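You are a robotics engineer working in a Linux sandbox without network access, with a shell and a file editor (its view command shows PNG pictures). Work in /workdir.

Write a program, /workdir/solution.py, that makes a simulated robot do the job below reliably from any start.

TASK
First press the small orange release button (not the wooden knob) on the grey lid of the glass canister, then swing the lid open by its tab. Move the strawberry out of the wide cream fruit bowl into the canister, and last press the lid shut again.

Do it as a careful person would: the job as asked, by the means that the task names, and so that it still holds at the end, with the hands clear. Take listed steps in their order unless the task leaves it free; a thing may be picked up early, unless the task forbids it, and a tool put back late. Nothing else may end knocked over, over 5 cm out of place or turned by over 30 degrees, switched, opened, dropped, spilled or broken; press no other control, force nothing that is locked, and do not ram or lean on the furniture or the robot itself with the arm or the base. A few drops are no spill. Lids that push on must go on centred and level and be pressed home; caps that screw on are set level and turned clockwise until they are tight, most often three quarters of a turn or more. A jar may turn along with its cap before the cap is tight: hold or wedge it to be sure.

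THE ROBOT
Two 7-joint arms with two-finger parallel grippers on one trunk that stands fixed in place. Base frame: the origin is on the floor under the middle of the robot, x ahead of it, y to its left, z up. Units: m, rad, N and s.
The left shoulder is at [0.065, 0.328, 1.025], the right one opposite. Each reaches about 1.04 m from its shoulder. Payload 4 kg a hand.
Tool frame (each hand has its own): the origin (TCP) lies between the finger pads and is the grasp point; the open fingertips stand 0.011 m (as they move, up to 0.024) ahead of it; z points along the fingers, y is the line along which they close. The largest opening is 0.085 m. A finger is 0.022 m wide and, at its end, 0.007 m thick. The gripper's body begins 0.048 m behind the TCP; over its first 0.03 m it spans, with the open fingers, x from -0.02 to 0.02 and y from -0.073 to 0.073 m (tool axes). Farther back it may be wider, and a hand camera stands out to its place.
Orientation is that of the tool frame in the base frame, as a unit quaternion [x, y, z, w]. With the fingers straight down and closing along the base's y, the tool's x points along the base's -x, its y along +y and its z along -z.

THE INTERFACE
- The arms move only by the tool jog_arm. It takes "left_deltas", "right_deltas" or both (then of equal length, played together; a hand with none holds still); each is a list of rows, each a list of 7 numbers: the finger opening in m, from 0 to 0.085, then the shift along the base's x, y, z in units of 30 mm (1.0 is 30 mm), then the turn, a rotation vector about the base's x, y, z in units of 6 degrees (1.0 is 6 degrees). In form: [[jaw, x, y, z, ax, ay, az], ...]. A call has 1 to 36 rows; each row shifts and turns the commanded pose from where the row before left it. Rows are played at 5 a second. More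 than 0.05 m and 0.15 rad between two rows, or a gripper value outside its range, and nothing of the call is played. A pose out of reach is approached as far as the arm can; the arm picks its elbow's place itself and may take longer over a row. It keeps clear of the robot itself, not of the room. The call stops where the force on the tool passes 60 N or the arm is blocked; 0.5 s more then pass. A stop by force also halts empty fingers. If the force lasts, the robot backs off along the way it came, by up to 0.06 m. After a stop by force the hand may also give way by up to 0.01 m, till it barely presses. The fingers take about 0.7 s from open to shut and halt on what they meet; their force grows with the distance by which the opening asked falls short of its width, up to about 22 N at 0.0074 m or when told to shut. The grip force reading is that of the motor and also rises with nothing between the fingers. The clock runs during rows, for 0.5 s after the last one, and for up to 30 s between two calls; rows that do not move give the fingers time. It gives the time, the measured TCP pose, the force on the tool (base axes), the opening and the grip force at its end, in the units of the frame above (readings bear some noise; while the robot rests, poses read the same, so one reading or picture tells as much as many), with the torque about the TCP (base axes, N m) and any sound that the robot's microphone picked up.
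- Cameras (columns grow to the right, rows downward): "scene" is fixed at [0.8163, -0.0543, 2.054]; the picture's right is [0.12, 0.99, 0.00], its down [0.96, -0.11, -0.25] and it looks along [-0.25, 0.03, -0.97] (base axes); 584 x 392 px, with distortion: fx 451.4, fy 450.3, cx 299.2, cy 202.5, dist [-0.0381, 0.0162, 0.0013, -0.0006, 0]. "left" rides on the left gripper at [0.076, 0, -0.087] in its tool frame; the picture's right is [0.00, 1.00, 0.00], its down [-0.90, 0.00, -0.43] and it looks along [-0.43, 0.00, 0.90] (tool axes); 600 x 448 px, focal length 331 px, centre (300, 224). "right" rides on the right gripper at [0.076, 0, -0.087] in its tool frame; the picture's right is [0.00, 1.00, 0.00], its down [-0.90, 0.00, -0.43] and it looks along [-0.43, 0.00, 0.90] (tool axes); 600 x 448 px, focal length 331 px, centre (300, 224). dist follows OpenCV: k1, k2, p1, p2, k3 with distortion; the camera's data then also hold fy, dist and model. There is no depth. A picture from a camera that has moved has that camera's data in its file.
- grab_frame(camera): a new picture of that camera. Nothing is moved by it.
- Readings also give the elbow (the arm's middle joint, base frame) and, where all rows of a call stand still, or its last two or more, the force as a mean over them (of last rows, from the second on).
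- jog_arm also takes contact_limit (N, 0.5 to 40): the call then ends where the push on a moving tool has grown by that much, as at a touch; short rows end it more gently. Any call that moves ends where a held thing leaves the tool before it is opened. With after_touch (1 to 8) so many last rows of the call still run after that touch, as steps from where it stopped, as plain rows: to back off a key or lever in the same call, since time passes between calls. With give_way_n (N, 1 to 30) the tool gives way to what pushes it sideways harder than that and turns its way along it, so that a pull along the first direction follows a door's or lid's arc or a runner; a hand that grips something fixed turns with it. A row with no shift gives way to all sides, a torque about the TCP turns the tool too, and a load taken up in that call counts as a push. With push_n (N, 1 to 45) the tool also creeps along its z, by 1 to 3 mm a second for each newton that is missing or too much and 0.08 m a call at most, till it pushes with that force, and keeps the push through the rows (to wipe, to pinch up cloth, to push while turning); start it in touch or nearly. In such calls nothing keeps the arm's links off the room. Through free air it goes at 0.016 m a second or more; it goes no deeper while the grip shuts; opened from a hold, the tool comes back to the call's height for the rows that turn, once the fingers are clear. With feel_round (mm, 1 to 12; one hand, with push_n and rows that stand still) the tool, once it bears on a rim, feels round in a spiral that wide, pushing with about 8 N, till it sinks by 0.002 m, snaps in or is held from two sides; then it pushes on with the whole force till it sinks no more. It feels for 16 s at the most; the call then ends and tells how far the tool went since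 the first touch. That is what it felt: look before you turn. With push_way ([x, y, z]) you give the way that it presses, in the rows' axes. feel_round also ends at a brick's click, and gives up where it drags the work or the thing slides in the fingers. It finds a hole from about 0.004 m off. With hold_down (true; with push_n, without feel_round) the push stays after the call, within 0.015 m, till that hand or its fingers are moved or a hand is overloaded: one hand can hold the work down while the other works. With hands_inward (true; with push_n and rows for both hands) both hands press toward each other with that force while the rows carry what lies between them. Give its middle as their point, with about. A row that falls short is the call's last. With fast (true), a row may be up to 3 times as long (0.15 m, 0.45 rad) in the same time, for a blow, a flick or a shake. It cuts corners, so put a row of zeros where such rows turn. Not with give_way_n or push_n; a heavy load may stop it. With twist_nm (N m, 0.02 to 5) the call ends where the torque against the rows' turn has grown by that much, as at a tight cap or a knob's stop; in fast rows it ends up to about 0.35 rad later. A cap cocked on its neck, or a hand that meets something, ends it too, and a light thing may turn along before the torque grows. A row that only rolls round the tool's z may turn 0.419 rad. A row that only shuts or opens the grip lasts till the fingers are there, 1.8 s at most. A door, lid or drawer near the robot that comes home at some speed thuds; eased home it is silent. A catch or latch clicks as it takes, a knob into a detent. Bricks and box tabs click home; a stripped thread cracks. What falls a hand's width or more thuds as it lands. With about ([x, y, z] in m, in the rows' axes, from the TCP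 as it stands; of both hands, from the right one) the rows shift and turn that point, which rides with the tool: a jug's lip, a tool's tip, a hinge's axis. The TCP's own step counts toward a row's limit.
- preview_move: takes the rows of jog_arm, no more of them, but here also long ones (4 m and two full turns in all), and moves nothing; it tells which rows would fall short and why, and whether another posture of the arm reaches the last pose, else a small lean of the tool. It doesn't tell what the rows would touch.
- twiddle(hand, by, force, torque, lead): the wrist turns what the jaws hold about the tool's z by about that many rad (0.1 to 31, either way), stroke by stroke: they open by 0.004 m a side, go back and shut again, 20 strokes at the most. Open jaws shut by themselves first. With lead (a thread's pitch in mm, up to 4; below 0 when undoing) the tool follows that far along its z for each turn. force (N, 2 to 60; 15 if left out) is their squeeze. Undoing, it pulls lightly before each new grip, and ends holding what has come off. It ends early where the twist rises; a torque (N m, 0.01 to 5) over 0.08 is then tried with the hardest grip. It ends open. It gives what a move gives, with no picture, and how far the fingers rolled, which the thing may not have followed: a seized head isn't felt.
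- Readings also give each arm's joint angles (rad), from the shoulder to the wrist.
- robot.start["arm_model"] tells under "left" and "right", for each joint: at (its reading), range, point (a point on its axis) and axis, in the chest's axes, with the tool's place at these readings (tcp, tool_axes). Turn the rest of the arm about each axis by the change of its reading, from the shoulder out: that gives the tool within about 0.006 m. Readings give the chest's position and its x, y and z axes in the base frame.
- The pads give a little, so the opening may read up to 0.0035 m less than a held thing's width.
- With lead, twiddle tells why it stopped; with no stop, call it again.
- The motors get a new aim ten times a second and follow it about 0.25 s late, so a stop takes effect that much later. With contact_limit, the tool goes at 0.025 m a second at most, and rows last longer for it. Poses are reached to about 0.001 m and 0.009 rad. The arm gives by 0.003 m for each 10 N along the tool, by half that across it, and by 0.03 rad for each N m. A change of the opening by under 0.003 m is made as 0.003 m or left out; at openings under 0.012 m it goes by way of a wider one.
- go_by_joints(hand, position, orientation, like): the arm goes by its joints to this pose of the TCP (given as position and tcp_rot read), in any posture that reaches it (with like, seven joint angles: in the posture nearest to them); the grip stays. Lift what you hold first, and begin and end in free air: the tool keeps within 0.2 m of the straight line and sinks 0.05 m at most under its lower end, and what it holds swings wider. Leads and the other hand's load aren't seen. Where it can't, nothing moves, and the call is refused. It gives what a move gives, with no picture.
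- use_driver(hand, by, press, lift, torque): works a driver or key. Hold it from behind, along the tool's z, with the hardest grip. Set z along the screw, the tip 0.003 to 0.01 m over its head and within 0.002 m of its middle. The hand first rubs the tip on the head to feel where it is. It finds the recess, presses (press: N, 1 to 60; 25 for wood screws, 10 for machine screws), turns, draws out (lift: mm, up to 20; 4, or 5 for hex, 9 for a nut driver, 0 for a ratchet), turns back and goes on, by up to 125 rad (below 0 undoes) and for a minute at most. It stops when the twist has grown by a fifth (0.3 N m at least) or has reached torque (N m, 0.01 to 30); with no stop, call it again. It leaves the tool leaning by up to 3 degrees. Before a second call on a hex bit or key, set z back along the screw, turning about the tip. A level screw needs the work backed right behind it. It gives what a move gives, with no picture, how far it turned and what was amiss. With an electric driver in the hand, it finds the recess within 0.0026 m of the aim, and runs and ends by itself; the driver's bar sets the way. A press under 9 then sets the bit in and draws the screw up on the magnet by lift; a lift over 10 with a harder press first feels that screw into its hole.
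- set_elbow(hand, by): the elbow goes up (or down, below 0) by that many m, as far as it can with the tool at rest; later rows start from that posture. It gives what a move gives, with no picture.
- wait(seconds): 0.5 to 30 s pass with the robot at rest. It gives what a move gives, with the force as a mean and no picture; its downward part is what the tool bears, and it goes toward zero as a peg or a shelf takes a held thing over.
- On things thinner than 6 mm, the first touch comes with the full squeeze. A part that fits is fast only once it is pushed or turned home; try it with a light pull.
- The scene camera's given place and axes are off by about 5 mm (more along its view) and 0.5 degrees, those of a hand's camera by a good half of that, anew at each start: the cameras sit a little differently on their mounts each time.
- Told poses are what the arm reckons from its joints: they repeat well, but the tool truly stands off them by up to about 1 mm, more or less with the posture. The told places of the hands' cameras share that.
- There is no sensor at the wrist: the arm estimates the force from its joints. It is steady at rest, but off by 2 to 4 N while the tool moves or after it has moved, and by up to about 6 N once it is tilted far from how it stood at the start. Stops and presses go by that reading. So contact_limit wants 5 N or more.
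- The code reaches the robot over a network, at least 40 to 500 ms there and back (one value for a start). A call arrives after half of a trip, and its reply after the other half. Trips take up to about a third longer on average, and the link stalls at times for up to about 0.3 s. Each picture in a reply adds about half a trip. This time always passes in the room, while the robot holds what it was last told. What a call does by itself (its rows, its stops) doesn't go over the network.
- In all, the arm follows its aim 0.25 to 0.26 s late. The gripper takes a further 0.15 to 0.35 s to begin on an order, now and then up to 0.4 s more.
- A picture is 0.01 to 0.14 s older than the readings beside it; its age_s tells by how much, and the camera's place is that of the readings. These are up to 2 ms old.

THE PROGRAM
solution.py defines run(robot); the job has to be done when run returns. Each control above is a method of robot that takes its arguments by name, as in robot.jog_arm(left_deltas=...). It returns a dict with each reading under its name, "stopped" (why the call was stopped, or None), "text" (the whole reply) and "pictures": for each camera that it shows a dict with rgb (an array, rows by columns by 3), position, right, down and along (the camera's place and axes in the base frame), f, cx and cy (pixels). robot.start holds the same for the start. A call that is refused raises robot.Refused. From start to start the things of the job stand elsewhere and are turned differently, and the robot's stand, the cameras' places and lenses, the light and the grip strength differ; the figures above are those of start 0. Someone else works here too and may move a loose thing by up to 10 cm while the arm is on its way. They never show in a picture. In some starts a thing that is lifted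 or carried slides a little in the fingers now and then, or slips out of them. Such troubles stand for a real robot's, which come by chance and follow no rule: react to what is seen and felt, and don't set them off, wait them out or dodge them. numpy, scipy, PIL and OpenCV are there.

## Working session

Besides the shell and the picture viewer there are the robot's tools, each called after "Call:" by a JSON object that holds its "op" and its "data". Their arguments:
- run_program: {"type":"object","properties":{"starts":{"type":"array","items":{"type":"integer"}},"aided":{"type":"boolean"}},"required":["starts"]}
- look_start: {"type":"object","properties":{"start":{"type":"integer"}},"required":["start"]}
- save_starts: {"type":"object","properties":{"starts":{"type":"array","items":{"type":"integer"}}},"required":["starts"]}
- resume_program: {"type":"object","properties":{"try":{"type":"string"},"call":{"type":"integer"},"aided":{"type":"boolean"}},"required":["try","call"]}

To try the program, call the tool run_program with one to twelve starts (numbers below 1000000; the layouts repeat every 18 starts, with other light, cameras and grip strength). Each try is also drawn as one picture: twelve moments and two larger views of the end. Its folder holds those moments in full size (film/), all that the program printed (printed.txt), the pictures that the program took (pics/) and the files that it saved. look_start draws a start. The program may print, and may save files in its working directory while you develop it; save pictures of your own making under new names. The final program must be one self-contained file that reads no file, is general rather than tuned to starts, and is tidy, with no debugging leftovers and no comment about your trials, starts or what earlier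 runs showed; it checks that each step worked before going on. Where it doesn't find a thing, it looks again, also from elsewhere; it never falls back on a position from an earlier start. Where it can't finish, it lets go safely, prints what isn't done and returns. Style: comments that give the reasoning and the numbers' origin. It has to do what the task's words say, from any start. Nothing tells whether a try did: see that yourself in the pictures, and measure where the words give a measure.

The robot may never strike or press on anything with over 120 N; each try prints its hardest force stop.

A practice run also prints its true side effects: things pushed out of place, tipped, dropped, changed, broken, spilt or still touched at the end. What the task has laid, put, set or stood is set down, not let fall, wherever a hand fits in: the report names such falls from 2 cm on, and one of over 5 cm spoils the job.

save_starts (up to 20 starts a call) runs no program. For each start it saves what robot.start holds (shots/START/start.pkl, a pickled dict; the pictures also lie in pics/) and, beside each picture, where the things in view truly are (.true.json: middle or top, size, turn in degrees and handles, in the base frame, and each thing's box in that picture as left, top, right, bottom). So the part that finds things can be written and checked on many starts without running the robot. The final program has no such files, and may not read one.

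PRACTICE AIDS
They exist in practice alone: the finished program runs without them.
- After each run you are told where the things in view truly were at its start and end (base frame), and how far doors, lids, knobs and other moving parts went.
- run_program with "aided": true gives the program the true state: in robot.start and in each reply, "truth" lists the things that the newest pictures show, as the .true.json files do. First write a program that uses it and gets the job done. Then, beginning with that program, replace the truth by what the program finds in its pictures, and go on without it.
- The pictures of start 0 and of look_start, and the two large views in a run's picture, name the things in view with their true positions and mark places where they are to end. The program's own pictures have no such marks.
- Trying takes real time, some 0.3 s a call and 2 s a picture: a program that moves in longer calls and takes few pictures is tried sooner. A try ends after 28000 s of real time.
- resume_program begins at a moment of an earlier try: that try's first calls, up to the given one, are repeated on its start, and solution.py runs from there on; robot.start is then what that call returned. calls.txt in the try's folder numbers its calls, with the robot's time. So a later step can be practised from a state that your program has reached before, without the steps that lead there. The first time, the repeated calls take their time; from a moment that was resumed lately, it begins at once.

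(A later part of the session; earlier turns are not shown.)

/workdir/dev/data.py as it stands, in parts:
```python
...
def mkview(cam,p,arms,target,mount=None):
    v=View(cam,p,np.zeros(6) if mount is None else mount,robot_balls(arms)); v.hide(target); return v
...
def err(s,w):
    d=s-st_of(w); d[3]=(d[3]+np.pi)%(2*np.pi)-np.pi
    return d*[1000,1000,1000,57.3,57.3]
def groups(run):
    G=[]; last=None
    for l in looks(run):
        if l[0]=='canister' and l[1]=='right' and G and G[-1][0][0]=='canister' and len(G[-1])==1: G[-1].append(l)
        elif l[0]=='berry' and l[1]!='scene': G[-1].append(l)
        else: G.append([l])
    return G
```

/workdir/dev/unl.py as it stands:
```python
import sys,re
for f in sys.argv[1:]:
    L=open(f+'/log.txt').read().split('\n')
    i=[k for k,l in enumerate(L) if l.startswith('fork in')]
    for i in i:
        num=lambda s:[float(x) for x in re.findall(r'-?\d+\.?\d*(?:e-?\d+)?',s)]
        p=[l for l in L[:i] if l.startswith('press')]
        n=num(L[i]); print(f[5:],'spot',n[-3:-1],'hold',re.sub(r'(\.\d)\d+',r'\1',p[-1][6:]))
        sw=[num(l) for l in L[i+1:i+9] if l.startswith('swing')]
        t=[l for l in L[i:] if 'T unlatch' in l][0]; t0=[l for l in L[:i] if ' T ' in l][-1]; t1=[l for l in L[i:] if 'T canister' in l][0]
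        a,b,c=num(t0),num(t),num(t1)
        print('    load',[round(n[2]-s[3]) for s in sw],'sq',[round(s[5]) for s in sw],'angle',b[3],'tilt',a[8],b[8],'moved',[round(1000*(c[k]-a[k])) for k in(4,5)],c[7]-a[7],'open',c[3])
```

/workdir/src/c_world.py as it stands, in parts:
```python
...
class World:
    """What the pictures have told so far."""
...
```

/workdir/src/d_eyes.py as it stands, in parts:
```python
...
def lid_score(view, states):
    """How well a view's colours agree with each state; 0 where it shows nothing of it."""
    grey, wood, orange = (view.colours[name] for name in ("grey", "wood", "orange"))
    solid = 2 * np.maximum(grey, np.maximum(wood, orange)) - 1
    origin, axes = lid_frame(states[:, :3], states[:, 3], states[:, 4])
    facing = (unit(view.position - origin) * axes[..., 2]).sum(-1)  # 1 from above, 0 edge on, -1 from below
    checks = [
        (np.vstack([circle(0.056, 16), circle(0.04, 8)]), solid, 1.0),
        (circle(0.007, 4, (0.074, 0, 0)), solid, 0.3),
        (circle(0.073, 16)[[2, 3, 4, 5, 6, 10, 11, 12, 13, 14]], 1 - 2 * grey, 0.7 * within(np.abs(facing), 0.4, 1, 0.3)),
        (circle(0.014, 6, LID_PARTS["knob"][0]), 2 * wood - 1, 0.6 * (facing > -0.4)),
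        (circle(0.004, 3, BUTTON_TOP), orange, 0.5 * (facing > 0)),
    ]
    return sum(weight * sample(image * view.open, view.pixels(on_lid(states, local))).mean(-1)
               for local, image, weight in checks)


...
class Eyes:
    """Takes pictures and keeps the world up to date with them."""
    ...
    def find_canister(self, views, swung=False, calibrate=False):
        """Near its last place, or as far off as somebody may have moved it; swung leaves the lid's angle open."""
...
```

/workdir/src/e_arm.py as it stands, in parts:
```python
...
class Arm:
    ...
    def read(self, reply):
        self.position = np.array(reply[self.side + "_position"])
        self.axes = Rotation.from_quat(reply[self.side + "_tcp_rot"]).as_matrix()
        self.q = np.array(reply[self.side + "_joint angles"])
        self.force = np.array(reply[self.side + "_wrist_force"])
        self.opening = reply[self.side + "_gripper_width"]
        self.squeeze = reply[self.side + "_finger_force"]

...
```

View /tmp/m.png

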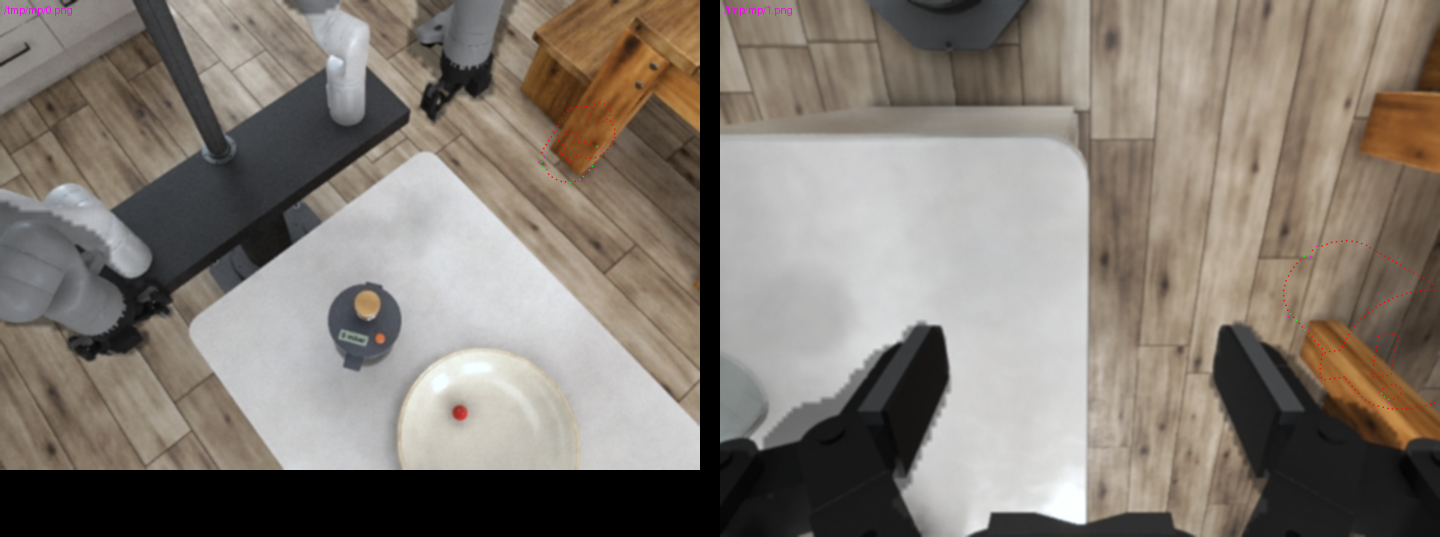

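```bash
cd /workdir && sed -i 's/    solid = 2 \* np.maximum(grey, np.maximum(wood, orange)) - 1/    solid = 2 * grey + wood + orange - 1  # the knob and the button may hide some of the disc/' src/d_eyes.py && cat > /tmp/t1.py <<'E'
exec(open('/workdir/dev/data.py').read())
np.set_printoptions(precision=1)
rng=np.random.default_rng(1)
for r in sys.argv[1:]:
    G=groups(r); g0=[g for g in G if g[0][0]=='canister']; tw=g0[0][0][4]
    w=World(); e=Eyes(None,None,w); w.state=tw.state+[.005,-.005,.01,0.02,0]
    mk=lambda g:[mkview(l[1],l[2],l[3],w.centre,e.mounts[l[1]]) for l in g]
    t=time.time(); e.find_canister(mk(g0[0]+g0[1]+g0[3]),calibrate=True); print(r,'cal',err(w.state,tw),e.mounts['left']*1000,e.mounts['right']*1000,round(time.time()-t,1)); z=w.centre[2]
    for k,g in enumerate(g0):
        tw=g[-1][4]; print(k,str(round(np.degrees(tw.angle))).rjust(3),end=' ')
        for far in (0,1):
            a=rng.uniform(0,6.3); d=far*rng.uniform(0.03,0.1); sw=k>5
            s=tw.state+[d*np.cos(a)+rng.normal()*.001,d*np.sin(a)+rng.normal()*.001,0,far*rng.uniform(-.5,.5),sw*rng.uniform(-.05,.05)]; s[2]=z; w.state=s; t=time.time()
            try: e.find_canister(mk(g),swung=sw); print(str(err(w.state,tw)).ljust(32),e.hits[far],end=' | ')
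            except Trouble: print('LOST',e.hits,end=' | ')
        print(round(time.time()-t,1),flush=True)
E
(python3 /tmp/t1.py 017_start3 017_start4 017_start5 017_start6 > /tmp/o1.txt 2>&1 &  python3 /tmp/t1.py 017_start7 017_start8 017_start9 > /tmp/o2.txt 2>&1; wait); cat /tmp/o1.txt /tmp/o2.txt
```

```text
017_start3 cal [ 1.5 -0.7 -0.4 -0.2  0. ] [-0.1 -3.9  6.2  0.7 -0.6 -0.1] [-0.4  4.4 -4.3 -1.5  0.9  0.7] 20.2
0   0 [ 1.4 -0.6 -0.5 -0.1 -0. ]       [[154, 177], [169, 195]] | [ 1.4 -0.6 -0.5 -0.1 -0. ]       [[154, 177], [169, 195]] | 2.1
1   0 [ 1.3 -0.5 -0.4 -0.1  0. ]       [[154, 177], [189, 205]] | [ 1.3 -0.5 -0.4 -0.1  0. ]       [[155, 177], [188, 205]] | 2.1
2   0 [ 1.3 -0.4 -0.4  0.1  0. ]       [[143, 165], [147, 171]] | [ 1.3 -0.4 -0.4  0.1  0. ]       [[144, 164], [149, 172]] | 1.9
3   0 [-0.2 -0.  -0.4  0.  -0. ]       [[78, 124], [153, 178]] | [-0.2 -0.  -0.4  0.   0. ]       [[78, 123], [153, 178]] | 1.6
4   0 [-0.2  0.2 -0.3 -0.  -0. ]       [[75, 122], [114, 162]] | [-0.2  0.2 -0.3 -0.1 -0. ]       [[74, 122], [112, 162]] | 1.0
5   0 LOST [[[30, 115], [59, 185]], [[23, 108], [46, 181]]] | LOST [[[11, 88], [4, 236]], [[25, 109], [45, 179]]] | 1.4
6  98 [ 1.  -1.6 -1.4  0.  -0.1]       [[99, 114], [74, 91]] | [ 1.  -1.6 -1.4  0.  -0.1]       [[99, 114], [75, 91]] | 1.8
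7  98 [ 0.8 -0.7 -1.2  0.2 -0.7]       [[90, 133], [22, 24]] | [ 0.7 -0.8 -1.2  0.2 -0.6]       [[91, 135], [22, 24]] | 1.5
8  98 [ 0.7  0.2 -1.2  0.  -0.9]       [[81, 139], [5, 7]] | [ 0.5 -0.  -1.2  0.  -0.8]       [[82, 136], [6, 7]] | 1.0
9  98 [ 1.  -1.5 -1.4 -0.  -0.2]       [[94, 124], [68, 82]] | [ 1.1 -1.5 -1.4 -0.  -0.2]       [[94, 124], [68, 82]] | 1.5
10   3 [ 1.   0.1 -0.4 -0.1 -0.1]       [[97, 124], [130, 142]] | [ 1.1  0.1 -0.4 -0.3 -0.1]       [[96, 123], [129, 142]] | 1.1
11   3 [ 1.4 -0.3 -0.4 -0.   0. ]       [[167, 188], [205, 214]] | [ 1.4 -0.3 -0.4 -0.1 -0. ]       [[167, 188], [205, 214]] | 1.9
12   3 [ 1.3 -0.2 -0.4 -0.  -0. ]       [[146, 168], [213, 233]] | [ 1.3 -0.2 -0.4 -0.1  0. ]       [[144, 168], [214, 233]] | 1.7
13   0 [ 1.4 -0.3 -0.4 -0.1  0. ]       [[164, 184], [194, 206]] | [ 1.4 -0.4 -0.4 -0.1  0. ]       [[163, 184], [195, 205]] | 1.5
017_start4 cal [ 1.8  0.  -0.7 -0.2  0. ] [ 0.3  0.5 -3.4 -0.1  0.8  1. ] [ 0.3 -0.9 -5.8 -1.5  1.1 -0.8] 8.7
0   0 [ 1.7 -0.1 -0.7 -0.1  0. ]       [[182, 202], [194, 201]] | [ 1.7 -0.  -0.7 -0.1  0. ]       [[182, 202], [195, 201]] | 2.0
1   0 [ 1.8  0.  -0.7 -0.2  0. ]       [[184, 201], [243, 244]] | [ 1.8  0.  -0.7 -0.2  0. ]       [[184, 202], [244, 245]] | 1.6
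2   0 [ 1.6  0.  -0.7 -0.3 -0. ]       [[167, 186], [252, 254]] | [ 1.6  0.  -0.7 -0.3 -0. ]       [[167, 186], [252, 254]] | 2.2
3   0 [ 1.9  0.1 -0.8 -0.3 -0. ]       [[65, 131], [138, 145]] | [ 1.9  0.1 -0.8 -0.5 -0. ]       [[66, 132], [139, 146]] | 0.9
4   0 [ 1.8  0.3 -0.7 -0.5 -0. ]       [[64, 129], [109, 121]] | [ 1.9  0.2 -0.7 -0.4 -0. ]       [[64, 130], [105, 118]] | 1.1
5   0 [ 1.5  0.2 -0.6  0.2  0. ]       [[66, 123], [113, 147]] | [  1.4   4.1  -0.6 -19.    0. ]  [[49, 102], [74, 161]] | 0.9
6  97 [ 0.1 -0.4 -1.4  0.4 -0.1]       [[100, 133], [102, 104]] | [ 0.1 -0.4 -1.4  0.4 -0.1]       [[102, 134], [102, 104]] | 1.0
7  97 [ 0.3 -0.2 -1.4  0.2 -0.2]       [[44, 51], [102, 104]] | [ 0.4 -0.6 -1.4  0.4 -0.2]       [[39, 52], [103, 106]] | 1.1
8  97 [ 0.5 -0.8 -1.4  0.7 -0.1]       [[41, 79], [78, 80]] | [ 0.7 -1.2 -1.4  1.2 -0.3]       [[37, 79], [75, 80]] | 0.8
9  97 [ 0.4 -0.6 -1.5  0.9  0.1]       [[54, 136], [102, 103]] | [ 0.5 -0.5 -1.4  0.7 -0.2]       [[38, 135], [102, 105]] | 1.5
10   3 [ 2.3  0.5 -0.8 -0.3 -0.1]       [[65, 139], [187, 200]] | [ 2.3  0.5 -0.8 -0.3 -0.1]       [[64, 139], [187, 200]] | 2.1
11   3 [ 1.9  0.2 -0.7 -0.  -0.1]       [[184, 193], [199, 203]] | [ 1.9  0.2 -0.7 -0.1 -0.1]       [[184, 193], [199, 203]] | 1.5
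12   3 [ 1.9  0.2 -0.7 -0.  -0.1]       [[157, 163], [164, 167]] | [ 1.9  0.2 -0.7 -0.  -0.1]       [[156, 163], [164, 167]] | 1.6
13   0 [ 1.6 -0.2 -0.7 -0.2 -0.1]       [[177, 192], [197, 202]] | [ 1.6 -0.2 -0.7 -0.2 -0.1]       [[177, 192], [197, 202]] | 1.3
017_start5 cal [-0.5  0.1 -1.3 -0.3  0. ] [ 2.   2.9  1.9 -4.3  1.6  0.1] [-0.  -2.7 -2.8  7.7 -1.7 -0.8] 6.3
0   0 [-0.5 -0.  -1.4 -0.1  0. ]       [[194, 203], [189, 196]] | [-0.5 -0.  -1.4 -0.1  0. ]       [[195, 203], [188, 196]] | 2.6
1   0 [-0.4  0.3 -1.3 -0.3  0. ]       [[189, 202], [148, 152]] | [-0.4  0.3 -1.3 -0.3  0. ]       [[191, 202], [148, 152]] | 3.3
2   0 [-0.6  0.4 -1.3 -0.2  0. ]       [[139, 153], [119, 132]] | [-0.6  0.4 -1.3 -0.5  0. ]       [[138, 153], [117, 132]] | 1.1
3   0 [-1.7  1.1 -1.4 -0.2 -0. ]       [[160, 177], [77, 134]] | [-1.7  1.  -1.4 -0.1 -0. ]       [[157, 177], [73, 131]] | 1.9
4   0 [-1.8  1.  -1.3 -0.2 -0. ]       [[210, 220], [73, 122]] | [-1.8  1.  -1.3 -0.2 -0. ]       [[210, 220], [74, 133]] | 1.0
5   0 [-1.9  1.5 -2.  -0.9  0. ]       [[139, 202], [72, 116]] | [-2.   1.6 -2.  -0.9  0. ]       [[138, 202], [56, 100]] | 1.2
6  98 [-1.3 -0.8 -2.2 -0.2 -0.2]       [[222, 250], [104, 121]] | [-1.4 -0.8 -2.2 -0.2 -0.2]       [[218, 250], [105, 125]] | 3.5
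7  98 [-1.6 -0.5 -2.2 -0.3 -0.2]       [[185, 214], [52, 52]] | [-1.6 -0.5 -2.2 -0.3 -0.2]       [[187, 215], [52, 52]] | 1.9
8  98 [-1.6 -0.3 -2.1 -0.3 -0.2]       [[159, 185], [36, 79]] | [-1.6 -0.3 -2.1 -0.3 -0.2]       [[160, 183], [37, 79]] | 2.6
9  98 [-1.3 -0.7 -2.2 -0.1 -0.3]       [[219, 251], [102, 132]] | [-1.3 -0.6 -2.2 -0.1 -0.3]       [[218, 251], [102, 133]] | 2.2
10   3 [-1.6  1.7 -1.3 -0.  -0.1]       [[174, 180], [80, 129]] | [-1.6  1.7 -1.3 -0.1 -0.1]       [[175, 181], [78, 128]] | 2.5
11   3 [-1.2  1.1 -1.4 -0.1 -0. ]       [[177, 180], [226, 241]] | [-1.2  1.1 -1.4 -0.1 -0. ]       [[177, 179], [227, 240]] | 1.8
12   3 [-1.2  1.2 -1.4 -0.1  0. ]       [[160, 164], [237, 243]] | [-1.2  1.2 -1.4 -0.1  0. ]       [[160, 164], [237, 243]] | 2.8
13   0 [-1.9  1.5 -1.4 -0.2  0. ]       [[172, 177], [221, 233]] | [-1.9  1.5 -1.4 -0.3  0. ]       [[171, 177], [221, 233]] | 1.9
017_start6 cal [ 1.1 -2.6  0.2  0.3  0. ] [ 1.6 -0.5  0.6  2.1  5.1 -0.6] [ 4.4  0.6 -0.6 -1.3  1.6 -3.5] 11.7
0   0 [ 0.9 -2.9  0.1  0.2  0. ]       [[193, 205], [187, 212]] | [ 0.9 -2.9  0.1  0.2  0. ]       [[192, 205], [187, 212]] | 2.3
1   0 [ 1.  -2.9  0.3  0.3  0. ]       [[247, 251], [180, 212]] | [ 1.  -2.9  0.3  0.3  0. ]       [[247, 251], [181, 212]] | 1.2
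2   0 [ 1.  -3.   0.3  0.2  0. ]       [[256, 268], [135, 162]] | [ 1.  -3.   0.3  0.2  0. ]       [[256, 268], [134, 162]] | 3.1
3   0 [ 1.5 -1.7  0.3  0.7 -0. ]       [[170, 174], [84, 139]] | [ 1.5 -1.7  0.3  0.7 -0. ]       [[170, 174], [82, 139]] | 1.6
4   0 [ 1.5 -1.9  0.3  0.7 -0. ]       [[139, 162], [81, 137]] | [ 1.6 -1.9  0.3  0.6 -0. ]       [[138, 162], [76, 134]] | 0.9
5   0 LOST [[[50, 179], [36, 106]], [[49, 180], [35, 104]]] | LOST [[[0, 249], [11, 107]], [[48, 178], [33, 106]]] | 0.8
6  98 [-1.2 -0.3 -0.6  0.1 -0.3]       [[71, 91], [111, 122]] | [-1.2 -0.4 -0.6  0.1 -0.3]       [[71, 91], [111, 120]] | 0.8
7  98 [ 1.4  1.  -0.7 -0.   0.1]       [[7, 30], [167, 184]] | [ 1.6  1.1 -0.7 -0.1  0.1]       [[7, 30], [161, 183]] | 0.8
8  98 [ 0.7  0.4 -0.7 -0.   0. ]       [[0, 9], [141, 163]] | [ 0.7  0.4 -0.7 -0.   0. ]       [[0, 14], [143, 163]] | 0.9
9  98 [-1.5 -1.4 -0.7  0.2 -0.4]       [[70, 87], [105, 122]] | [-1.5 -1.5 -0.7  0.3 -0.4]       [[70, 87], [108, 129]] | 0.8
10   3 [-1.4 -0.5  0.3  0.6 -0. ]       [[139, 146], [83, 123]] | [-1.4 -0.7  0.3  0.7 -0.3]       [[138, 146], [82, 122]] | 0.9
11   3 [-0.9 -2.   0.3  0.4  0.1]       [[219, 222], [174, 211]] | [-0.9 -2.   0.3  0.4  0.1]       [[219, 222], [174, 211]] | 0.9
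12   3 [-0.9 -2.   0.3  0.3  0.1]       [[241, 243], [150, 182]] | [-0.9 -2.   0.3  0.3  0.1]       [[242, 243], [149, 182]] | 0.8
13   0 [-0.9 -1.6  0.3  0.4  0.1]       [[209, 211], [178, 207]] | [-0.9 -1.6  0.3  0.4  0.1]       [[209, 211], [177, 206]] | 0.7
017_start7 cal [ 0.9 -0.1 -0.2  0.2 -0. ] [-0.6 -0.4  2.9 -2.  -3.   3.2] [ 2.3 -2.4 -4.9 -0.  -3.6 -1.3] 20.1
0   0 [ 1.  -0.2 -0.3  0.2 -0. ]       [[182, 201], [158, 185]] | [ 1.  -0.1 -0.3  0.2 -0. ]       [[182, 201], [158, 185]] | 2.3
1   0 [ 0.9 -0.  -0.2  0.3 -0. ]       [[232, 252], [158, 185]] | [ 0.9  0.  -0.2  0.3 -0. ]       [[232, 252], [158, 185]] | 2.8
2   0 [ 0.8 -0.  -0.2  0.2 -0. ]       [[221, 243], [121, 141]] | [ 0.9 -0.  -0.2  0.2 -0. ]       [[221, 242], [121, 141]] | 1.6
3   0 [ 0.7  0.8 -0.2 -0.1 -0. ]       [[64, 171], [144, 189]] | [ 0.7  0.8 -0.2  0.2 -0. ]       [[62, 165], [143, 188]] | 2.9
4   0 [ 0.9  0.7 -0.2 -0.1 -0. ]       [[64, 170], [177, 223]] | [ 0.9  0.8 -0.2 -0.  -0. ]       [[62, 170], [175, 224]] | 2.0
5   0 LOST [[[39, 165], [106, 235]], [[36, 164], [108, 236]]] | LOST [[[13, 192], [2, 194]], [[37, 171], [110, 236]]] | 1.7
6   3 [ 0.5  0.2 -0.2 -0.2 -0.1]       [[70, 170], [149, 182]] | [ 0.5  0.2 -0.2 -0.1 -0.1]       [[70, 157], [148, 182]] | 1.5
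7   3 [ 1.2  0.3 -0.   0.2  0.1]       [[128, 139], [59, 132]] | [ 1.3  0.3 -0.  -0.6  0.1]       [[126, 139], [58, 136]] | 1.3
8  96 [ 0.9 -0.3 -0.7 -0.2 -0.6]       [[71, 93], [86, 137]] | [ 1.  -0.2 -0.7 -0.2 -0.5]       [[71, 93], [89, 133]] | 1.2
9  96 [ 0.   1.4 -0.8 -0.3 -0.3]       [[46, 54], [100, 178]] | [ 0.6  1.5 -0.8 -0.6 -0.3]       [[41, 54], [96, 177]] | 1.3
10  96 [ 0.1  1.7 -0.8 -0.4 -0.2]       [[43, 49], [100, 178]] | [ 0.1  1.7 -0.8 -0.4 -0.2]       [[43, 49], [100, 177]] | 1.5
11  96 [ 0.9 -0.3 -0.8 -0.3 -0.6]       [[71, 93], [85, 119]] | [ 1.  -0.3 -0.8 -0.3 -0.6]       [[71, 93], [86, 119]] | 1.0
12   3 [ 1.2  0.6 -0.   0.2  0.1]       [[122, 138], [50, 130]] | [ 1.3  0.6 -0.  -0.5  0.2]       [[121, 140], [51, 129]] | 1.7
13   3 [ 0.7 -2.5 -0.1  0.1 -0.4]       [[127, 137], [197, 203]] | [ 0.7 -2.6 -0.1 -0.1 -0.4]       [[126, 137], [196, 203]] | 2.1
14   3 [ 0.8 -2.1 -0.1  0.1 -0.4]       [[100, 109], [159, 161]] | [ 0.8 -2.1 -0.1 -0.2 -0.4]       [[99, 109], [159, 161]] | 1.1
15   0 [ 0.9 -2.4 -0.2  0.2 -0.3]       [[131, 144], [192, 204]] | [ 0.9 -2.5 -0.2 -0.1 -0.3]       [[128, 144], [192, 205]] | 1.1
017_start8 cal [ 0.7 -1.6 -1.9 -0.4  0. ] [-0.2  3.2  5.7  0.8 -3.4 -1.5] [ 0.2 -2.5  2.2 -2.9 -0.4 -1.2] 8.8
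0   0 [ 0.6 -1.5 -1.9 -0.5  0. ]       [[183, 202], [170, 205]] | [ 0.6 -1.6 -1.9 -0.5  0. ]       [[182, 202], [171, 205]] | 1.1
1   0 [ 0.8 -1.5 -1.9 -0.4  0. ]       [[224, 252], [174, 204]] | [ 0.8 -1.5 -1.9 -0.4  0. ]       [[222, 251], [173, 204]] | 1.6
2   0 [ 0.8 -1.5 -1.9 -0.3 -0. ]       [[234, 271], [152, 176]] | [ 0.8 -1.5 -1.9 -0.4 -0. ]       [[234, 271], [152, 176]] | 3.3
3   0 [ 0.7 -2.  -2.  -0.4 -0. ]       [[63, 122], [148, 186]] | [ 0.7 -2.  -2.  -0.4 -0. ]       [[64, 122], [147, 186]] | 3.0
4   0 [ 0.6 -2.  -2.  -0.4  0. ]       [[66, 123], [173, 227]] | [ 0.6 -2.  -2.  -0.4  0. ]       [[67, 122], [171, 227]] | 1.3
5   0 [ 0.5 -1.9 -2.  -0.4 -0. ]       [[52, 115], [163, 210]] | [ 0.5 -1.9 -2.  -0.4 -0. ]       [[62, 129], [163, 210]] | 1.9
6  96 [ 2.9  1.  -2.4 -0.3  0. ]       [[105, 112], [166, 193]] | [ 3.   1.  -2.4 -0.3  0. ]       [[106, 111], [166, 193]] | 1.4
7  96 [ 2.1  0.3 -2.5 -0.3 -0.2]       [[39, 49], [156, 179]] | [ 2.1  0.3 -2.5 -0.3 -0.2]       [[39, 49], [156, 179]] | 1.0
8  96 [ 1.8  0.3 -2.4 -0.1 -0.3]       [[44, 85], [141, 164]] | [ 1.9  0.3 -2.4 -0.2 -0.3]       [[44, 85], [140, 164]] | 2.2
9  96 [ 2.5  0.7 -2.5 -0.3 -0.2]       [[99, 128], [166, 194]] | [ 2.5  0.7 -2.5 -0.3 -0.2]       [[108, 132], [165, 194]] | 1.6
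10   3 [ 1.2  0.2 -1.9 -0.4 -0.1]       [[84, 123], [148, 157]] | [ 1.2  0.1 -1.9 -0.3 -0.1]       [[83, 124], [149, 158]] | 1.8
11   3 [ 1.2  0.1 -1.9 -0.3  0.1]       [[184, 196], [149, 158]] | [ 1.2  0.1 -1.9 -0.3  0.1]       [[184, 196], [149, 158]] | 1.4
12   3 [ 1.2  0.1 -1.9 -0.1  0.1]       [[122, 136], [132, 136]] | [ 1.1  0.2 -1.9  0.8  0.2]       [[122, 137], [127, 136]] | 1.1
13   0 [ 1.  -0.6 -1.9 -0.3  0.1]       [[141, 164], [146, 155]] | [ 1.  -0.6 -1.9 -0.3  0.1]       [[140, 163], [146, 155]] | 1.9
017_start9 cal [-0.8 -0.4 -2.1  0.1  0. ] [-0.5 -1.  -4.2 -1.1 -1.2  1. ] [0.4 2.5 1.8 1.6 2.5 0.3] 12.1
0   0 [-1.  -0.2 -2.1  0.2 -0. ]       [[181, 199], [178, 206]] | [-0.9 -0.2 -2.1  0.2 -0. ]       [[182, 199], [177, 206]] | 3.3
1   0 [-0.9 -0.3 -2.1  0.2  0. ]       [[185, 199], [178, 183]] | [-0.9 -0.3 -2.1  0.1  0. ]       [[185, 199], [178, 183]] | 1.7
2   0 [-1.   0.  -2.1  0.1  0. ]       [[146, 161], [126, 146]] | [-1.   0.  -2.1  0.1  0. ]       [[146, 161], [127, 146]] | 1.2
3   0 [-0.7 -0.9 -2.   0.   0. ]       [[161, 183], [75, 147]] | [-0.7 -0.9 -2.   0.1  0. ]       [[160, 183], [65, 126]] | 1.2
4   0 [-0.7 -0.6 -2.   0.2  0. ]       [[192, 218], [67, 109]] | [-0.7 -0.7 -2.1  0.2  0. ]       [[193, 218], [66, 102]] | 2.4
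5   0 [-0.9  0.5 -2.8 -0.7  0. ]       [[126, 203], [51, 124]] | [-1.   0.4 -2.8 -0.9  0. ]       [[127, 203], [40, 106]] | 1.4
6  97 [-0.7 -1.5 -2.6 -0.  -0.2]       [[215, 249], [107, 132]] | [-0.8 -1.5 -2.6 -0.1 -0.2]       [[216, 249], [105, 133]] | 3.6
7  97 [-0.7 -1.1 -2.7 -0.  -0.4]       [[175, 197], [17, 19]] | [-1.  -1.3 -2.7 -0.2 -0.4]       [[169, 196], [16, 19]] | 1.0
8  97 [-0.7 -2.1 -2.7 -0.  -0.3]       [[161, 180], [2, 6]] | [-1.4 -2.5 -2.7 -0.2 -0.3]       [[160, 179], [0, 7]] | 0.9
9  97 [-0.8 -1.6 -2.7 -0.1 -0.3]       [[210, 247], [105, 144]] | [-0.8 -1.6 -2.7 -0.1 -0.3]       [[211, 248], [111, 138]] | 1.9
10   3 [-1.4 -1.  -1.9 -0.1  0.2]       [[156, 169], [77, 130]] | [-1.4 -1.1 -1.9  0.   0.2]       [[155, 169], [78, 131]] | 2.3
11   3 [-1.2 -0.8 -1.9 -0.1  0.2]       [[156, 169], [215, 230]] | [-1.2 -0.8 -1.9 -0.1  0.1]       [[156, 169], [216, 230]] | 1.2
12   3 [-1.2 -0.7 -1.9  0.   0.2]       [[145, 158], [212, 221]] | [-1.2 -0.7 -1.9 -0.   0.2]       [[145, 158], [212, 220]] | 2.1
13   0 [-1.1 -1.  -2.  -0.   0.2]       [[154, 169], [205, 219]] | [-1.1 -1.  -2.  -0.   0.2]       [[154, 169], [206, 219]] | 1.6
```

```bash
cd /workdir && python3 dev/unl.py runs/017_start* runs/018_start*; grep -A14 "^fork in" runs/018_start17/log.txt | cut -c1-150; grep -A10 "^fork in" runs/018_start10/log.txt | cut -c1-150; grep -A10 "^fork in" runs/018_start11/log.txt | cut -c1-150; cat runs/018_start11/calls.txt | sed -n 40,75p | cut -c1-220
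```

```text
017_start10 spot [-0.042, -0.031] hold 30 F [  6.4 -11.5  27.9] off [-0.5   3.8 -4.2] []
    load [1, 4, 10, 12, 13, 14, 14, 14] sq [0, 2, 4, 6, 6, 6, 7, 7] angle 0.2 tilt 0.0 3.0 moved [-26, 21] -10.0 open -0.0
017_start3 spot [-0.042, -0.031] hold 30 F [ 5.6  1.2 30.1] off [-7.2  7.2  -3.2] []
    load [1, 3, 6, 9, 11, 14, 7, 8] sq [0, 0, 3, 4, 5, 6, 3, 3] angle 5.3 tilt 3.0 4.0 moved [1, -4] -1.0 open 97.8
017_start4 spot [-0.042, 0.031] hold 30 F [ 0.3 10.7 28. ] off [-0.2 -2.4 -4.2  ] []
    load [0, 1, 8, 10, 11, 5, 6, 6] sq [0, 1, 3, 4, 5, 4, 3, 4] angle 5.5 tilt 0.0 1.0 moved [-1, 0] 0.0 open 96.8
017_start5 spot [-0.042, 0.031] hold 30 F [ 2.9 -1.2 31.2] off [-0.8  4.3 -0.9] []
    load [0, 2, 5, 8, 10, 12, 7, 7] sq [0, 0, 3, 3, 3, 5, 3, 3] angle 4.2 tilt 1.0 2.0 moved [1, -2] 0.0 open 97.6
017_start6 spot [-0.042, 0.031] hold 30 F [ 4.7 -5.2 31.1] off [-10.8  -3.9   0.5] []
    load [3, 3, 6, 10, 12, 10, 10, 10] sq [0, 0, 2, 3, 5, 3, 3, 3] angle 4.6 tilt 4.0 4.0 moved [1, 3] 1.0 open 97.6
017_start7 spot [-0.042, 0.031] hold 30 F [ 2.1  3.7 30.2] off [-2.1 -4.5 -1.2] []
    load [-1, 0, 4, 6, 8, 4, 5, 4] sq [0, 0, 2, 3, 3, 4, 3, 3] angle 4.4 tilt 1.0 2.0 moved [0, 1] 0.0 open 2.6
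017_start8 spot [-0.042, 0.031] hold 30 F [ 0.9  2.3 30.4] off [-1.4  -0.9 -1.6] []
    load [1, 6, 9, 12, 7, 7, 9, 8] sq [0, 3, 5, 5, 3, 3, 3, 3] angle 6.4 tilt 0.0 0.0 moved [0, 0] 0.0 open 96.2
017_start9 spot [-0.042, 0.031] hold 30 F [ 0.9 -2.4 32.6] off [ 0.2  4.6 -1.9] []
    load [-1, 0, 4, 8, 10, 6, 6, 6] sq [0, 1, 2, 3, 5, 2, 3, 3] angle 4.8 tilt 1.0 2.0 moved [0, -1] 0.0 open 97.1
018_start10 spot [-0.053, 0.0] hold 32 F [ 1.5  4.1 31.4  ] off [-1.1  0.2 -0.9] z [ 0.1 -0.7 -0.6] 0.0 []
    load [1, 1, 4, 7, 9, 11, 11, 4] sq [0, 0, 1, 3, 4, 5, 5, 1] angle 4.7 tilt 0.0 1.0 moved [0, 0] -1.0 open 2.6
018_start11 spot [-0.053, -0.0] hold 32 F [-2.2   7.3 32.   ] off [-0.5  0.8 -2.2] z [ 0.5 -0.6  -0.6] 0.0 []
    load [-1, 3, 5, 3, 3, 3, 3, 2] sq [0, 2, 3, 1, 2, 2, 2, 2] angle 5.7 tilt 0.0 0.0 moved [0, 0] 0.0 open 2.5
018_start15 spot [-0.052, 0.01] hold 32 F [ 3.2  4.3 30.3  ] off [ 0.0  0.6  -1.9] z [ 0.0 -0.7 -0.6] 0.0 []
    load [1, 2, 3, 5, 7, 3, 4, 4] sq [0, 0, 1, 2, 4, 1, 2, 2] angle 4.3 tilt 0.0 1.0 moved [0, 0] 0.0 open 2.6
018_start17 spot [-0.053, 0.0] hold 32 F [ 2.5  2.6 29.9  ] off [-0.6  0.6 -1.5] z [ 0.1 -0.7 -0.6] 0.0 []
    load [1, 4, 4, 7, 6, 9, 12, 12] sq [0, 1, 2, 3, 3, 4, 5, 6] angle 0.2 tilt 0.0 2.0 moved [-3, 43] 1.0 open -0.0
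018_start3 spot [-0.053, 0.0] hold 32 F [ 1.5   0.4 30.4  ] off [ 0.3 -0.9 -1.5] z [ 0.1  0.7 -0.6] -0.0 []
    load [1, 2, 6, 7, 9, 4, 5, 3] sq [0, 1, 3, 4, 5, 1, 1, 2] angle 5.4 tilt 0.0 0.0 moved [0, 0] 0.0 open 96.2
018_start6 spot [-0.053, 0.0] hold 32 F [-9.1  8.0 34.4  ] off [ 0.4 -0.4 -1.2] z [ 0.4  -0.6 -0.6] 0.0 []
    load [0, 0, 3, 7, 2, 4, 5, 5] sq [0, 0, 2, 4, 1, 2, 2, 2] angle 4.4 tilt 0.0 0.0 moved [1, 0] 0.0 open 2.6
fork in [4.4 1.7 0.6] 0.014 0.1 spot [-0.053  0.     0.009]
swing 0.875 F [3.7 2.4 0. ] w 0.014 0.0 off [-0.527 -0.909  0.153] q [ 1.321  0.974  0.033  1.297 -1.449 -1.381  2.414]
swing 1.75 F [ 1.3  1.2 -3. ] w 0.0143 1.1 off [ 0.047 -0.329 -0.193] q [ 1.319  0.97   0.031  1.293 -1.452 -1.379  2.412]
swing 2.625 F [ 3.3  1.7 -3.3] w 0.0143 1.9 off [ 0.811 -1.414 -1.038] q [ 1.316  0.963  0.026  1.295 -1.456 -1.374  2.402]
swing 3.5 F [ 5.3  0.2 -6.6] w 0.015 3.1 off [ 0.964 -1.865 -2.28 ] q [ 1.314  0.956  0.023  1.299 -1.459 -1.368  2.396]
swing 4.375 F [ 7.3 -1.  -5.9] w 0.015 3.3 off [ 1.206 -2.183 -4.02 ] q [ 1.312  0.953  0.019  1.293 -1.466 -1.368  2.391]
swing 5.25 F [ 5.9  0.2 -8.4] w 0.015 4.0 off [ 1.638 -2.666 -5.456] q [ 1.309  0.944  0.016  1.3   -1.466 -1.361  2.381]
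swing 6.125000000000001 F [  5.7  -0.4 -10.9] w 0.0157 5.1 off [ 1.659 -2.515 -7.089] q [ 1.306  0.942  0.01   1.292 -1.478 -1.361  2.386]
swing 7.0 F [  5.6  -2.6 -11.7] w 0.0161 6.1 off [ 1.669 -3.63  -8.218] q [ 1.304  0.934  0.009  1.3   -1.477 -1.356  2.372]
   T unlatch lid [0.561, 0.142, 1.057] 0.2 can [0.56, 0.143, 0.981] -162.0 2 btn -0.0 berry [0.821, -0.098, 0.936] [0.863, -0.141, 0.948]
lifted [-0.403 -0.412 18.996]
swing 97.0 F [5.6 1.5 1.2] w 0.014 0.1 off [ 0.062  0.075 -0.32 ] q [ 0.794  0.218 -0.096  1.77  -1.515 -0.515  1.201]
   T canister lid [0.555, 0.19, 1.055] -0.0 can [0.556, 0.189, 0.979] -161.0 0 btn -0.0 berry [0.821, -0.098, 0.936] [0.863, -0.141, 0.948]
fork in [ 0.9 -0.9 -2. ] 0.014 0.0 spot [-0.053  0.     0.009]
swing 0.875 F [ 1.4 -0.6 -3.1] w 0.014 0.0 off [ 0.393 -0.83   0.206] q [-0.113  0.927 -0.546  1.623 -1.566  1.04   0.953]
swing 1.75 F [ 1.7 -1.6 -3. ] w 0.014 0.1 off [ 0.216 -0.893 -0.486] q [-0.112  0.916 -0.545  1.623 -1.559  1.035  0.925]
swing 2.625 F [ 2.4 -1.5 -6.4] w 0.0144 0.7 off [ 0.606 -0.34  -1.278] q [-0.11   0.904 -0.539  1.621 -1.553  1.028  0.897]
swing 3.5 F [ 2.9 -2.  -9. ] w 0.0152 3.4 off [ 0.863  0.028 -2.267] q [-0.11   0.899 -0.539  1.623 -1.553  1.025  0.883]
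swing 4.375 F [  2.8  -2.1 -11.2] w 0.0156 4.0 off [ 2.087 -0.088 -3.153] q [-0.108  0.888 -0.536  1.618 -1.548  1.016  0.848]
swing 5.25 F [  3.4  -1.7 -13.4] w 0.0156 4.8 off [ 2.379 -0.088 -4.236] q [-0.105  0.883 -0.532  1.609 -1.534  1.016  0.817]
swing 6.125000000000001 F [  4.7  -2.1 -13.2] w 0.016 5.1 off [ 2.837  0.027 -5.415] q [-0.103  0.871 -0.529  1.609 -1.531  1.007  0.785]
swing 7.0 F [ 1.1  0.3 -6. ] w 0.0148 1.3 off [-0.537 -0.642 -0.19 ] q [-0.101  0.859 -0.529  1.602 -1.515  1.014  0.75 ]
   T unlatch lid [0.656, -0.133, 1.061] 4.7 can [0.655, -0.133, 0.98] -116.0 1 btn -0.0 berry [0.737, 0.171, 0.936] [0.779, 0.214, 0.948]
lifted [ 0.054 -0.747 12.596]
fork in [-1.5  4.3 -3.9] 0.014 0.0 spot [-0.053 -0.     0.009]
swing 0.875 F [-2.2  4.4 -2.6] w 0.014 0.1 off [-0.195  0.569  0.741] q [-0.398  0.97  -0.518  1.471 -1.131  1.401  0.719]
swing 1.75 F [-1.8  4.6 -6.8] w 0.0143 1.7 off [ 0.299  0.756 -1.016] q [-0.396  0.958 -0.513  1.47  -1.126  1.396  0.712]
swing 2.625 F [-0.4  4.7 -9.3] w 0.0143 2.9 off [ 0.59   0.18  -0.872] q [-0.393  0.944 -0.51   1.47  -1.122  1.393  0.695]
swing 3.5 F [-1.8  4.3 -6.9] w 0.0143 1.3 off [0.079 0.541 0.674] q [-0.391  0.925 -0.506  1.466 -1.115  1.389  0.674]
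swing 4.375 F [-2.6  4.9 -6.6] w 0.0143 1.7 off [0.365 0.74  0.023] q [-0.387  0.916 -0.501  1.463 -1.112  1.389  0.656]
swing 5.25 F [-1.8  5.1 -7.1] w 0.0143 2.0 off [ 0.248  0.576 -0.025] q [-0.384  0.901 -0.496  1.459 -1.105  1.386  0.639]
swing 6.125000000000001 F [-0.5  4.3 -7.3] w 0.0143 1.8 off [ 0.229  0.65  -0.269] q [-0.38   0.89  -0.494  1.456 -1.1    1.384  0.627]
swing 7.0 F [-1.3  5.8 -5.5] w 0.0143 1.7 off [0.007 0.56  0.392] q [-0.375  0.874 -0.489  1.45  -1.093  1.382  0.606]
   T unlatch lid [0.573, -0.012, 1.062] 5.7 can [0.573, -0.013, 0.979] -176.0 0 btn -0.0 berry [0.789, 0.05, 0.936] [0.849, 0.05, 0.948]
lifted [-0.171 -0.6   13.996]
40 67.1 s jog_arm
41 69.0 s jog_arm
42 70.5 s jog_arm
43 71.4 s jog_arm
44 72.3 s jog_arm
45 73.2 s jog_arm
46 74.1 s jog_arm
47 75.0 s jog_arm
48 75.9 s jog_arm
49 76.8 s jog_arm
50 77.7 s jog_arm
51 77.9 s grab_frame
52 79.5 s jog_arm
53 81.0 s jog_arm
54 83.4 s jog_arm
55 84.9 s jog_arm
56 86.8 s jog_arm
57 87.0 s grab_frame
58 87.3 s grab_frame
59 90.0 s go_by_joints
60 92.2 s go_by_joints
61 94.4 s go_by_joints
62 96.7 s go_by_joints
63 98.9 s go_by_joints
64 100.6 s jog_arm
65 100.8 s grab_frame
66 101.0 s grab_frame
67 102.2 s jog_arm
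68 104.1 s jog_arm
69 105.6 s jog_arm
70 112.8 s jog_arm
71 114.3 s jog_arm
72 116.2 s jog_arm
73 116.3 s grab_frame
74 116.6 s grab_frame
```

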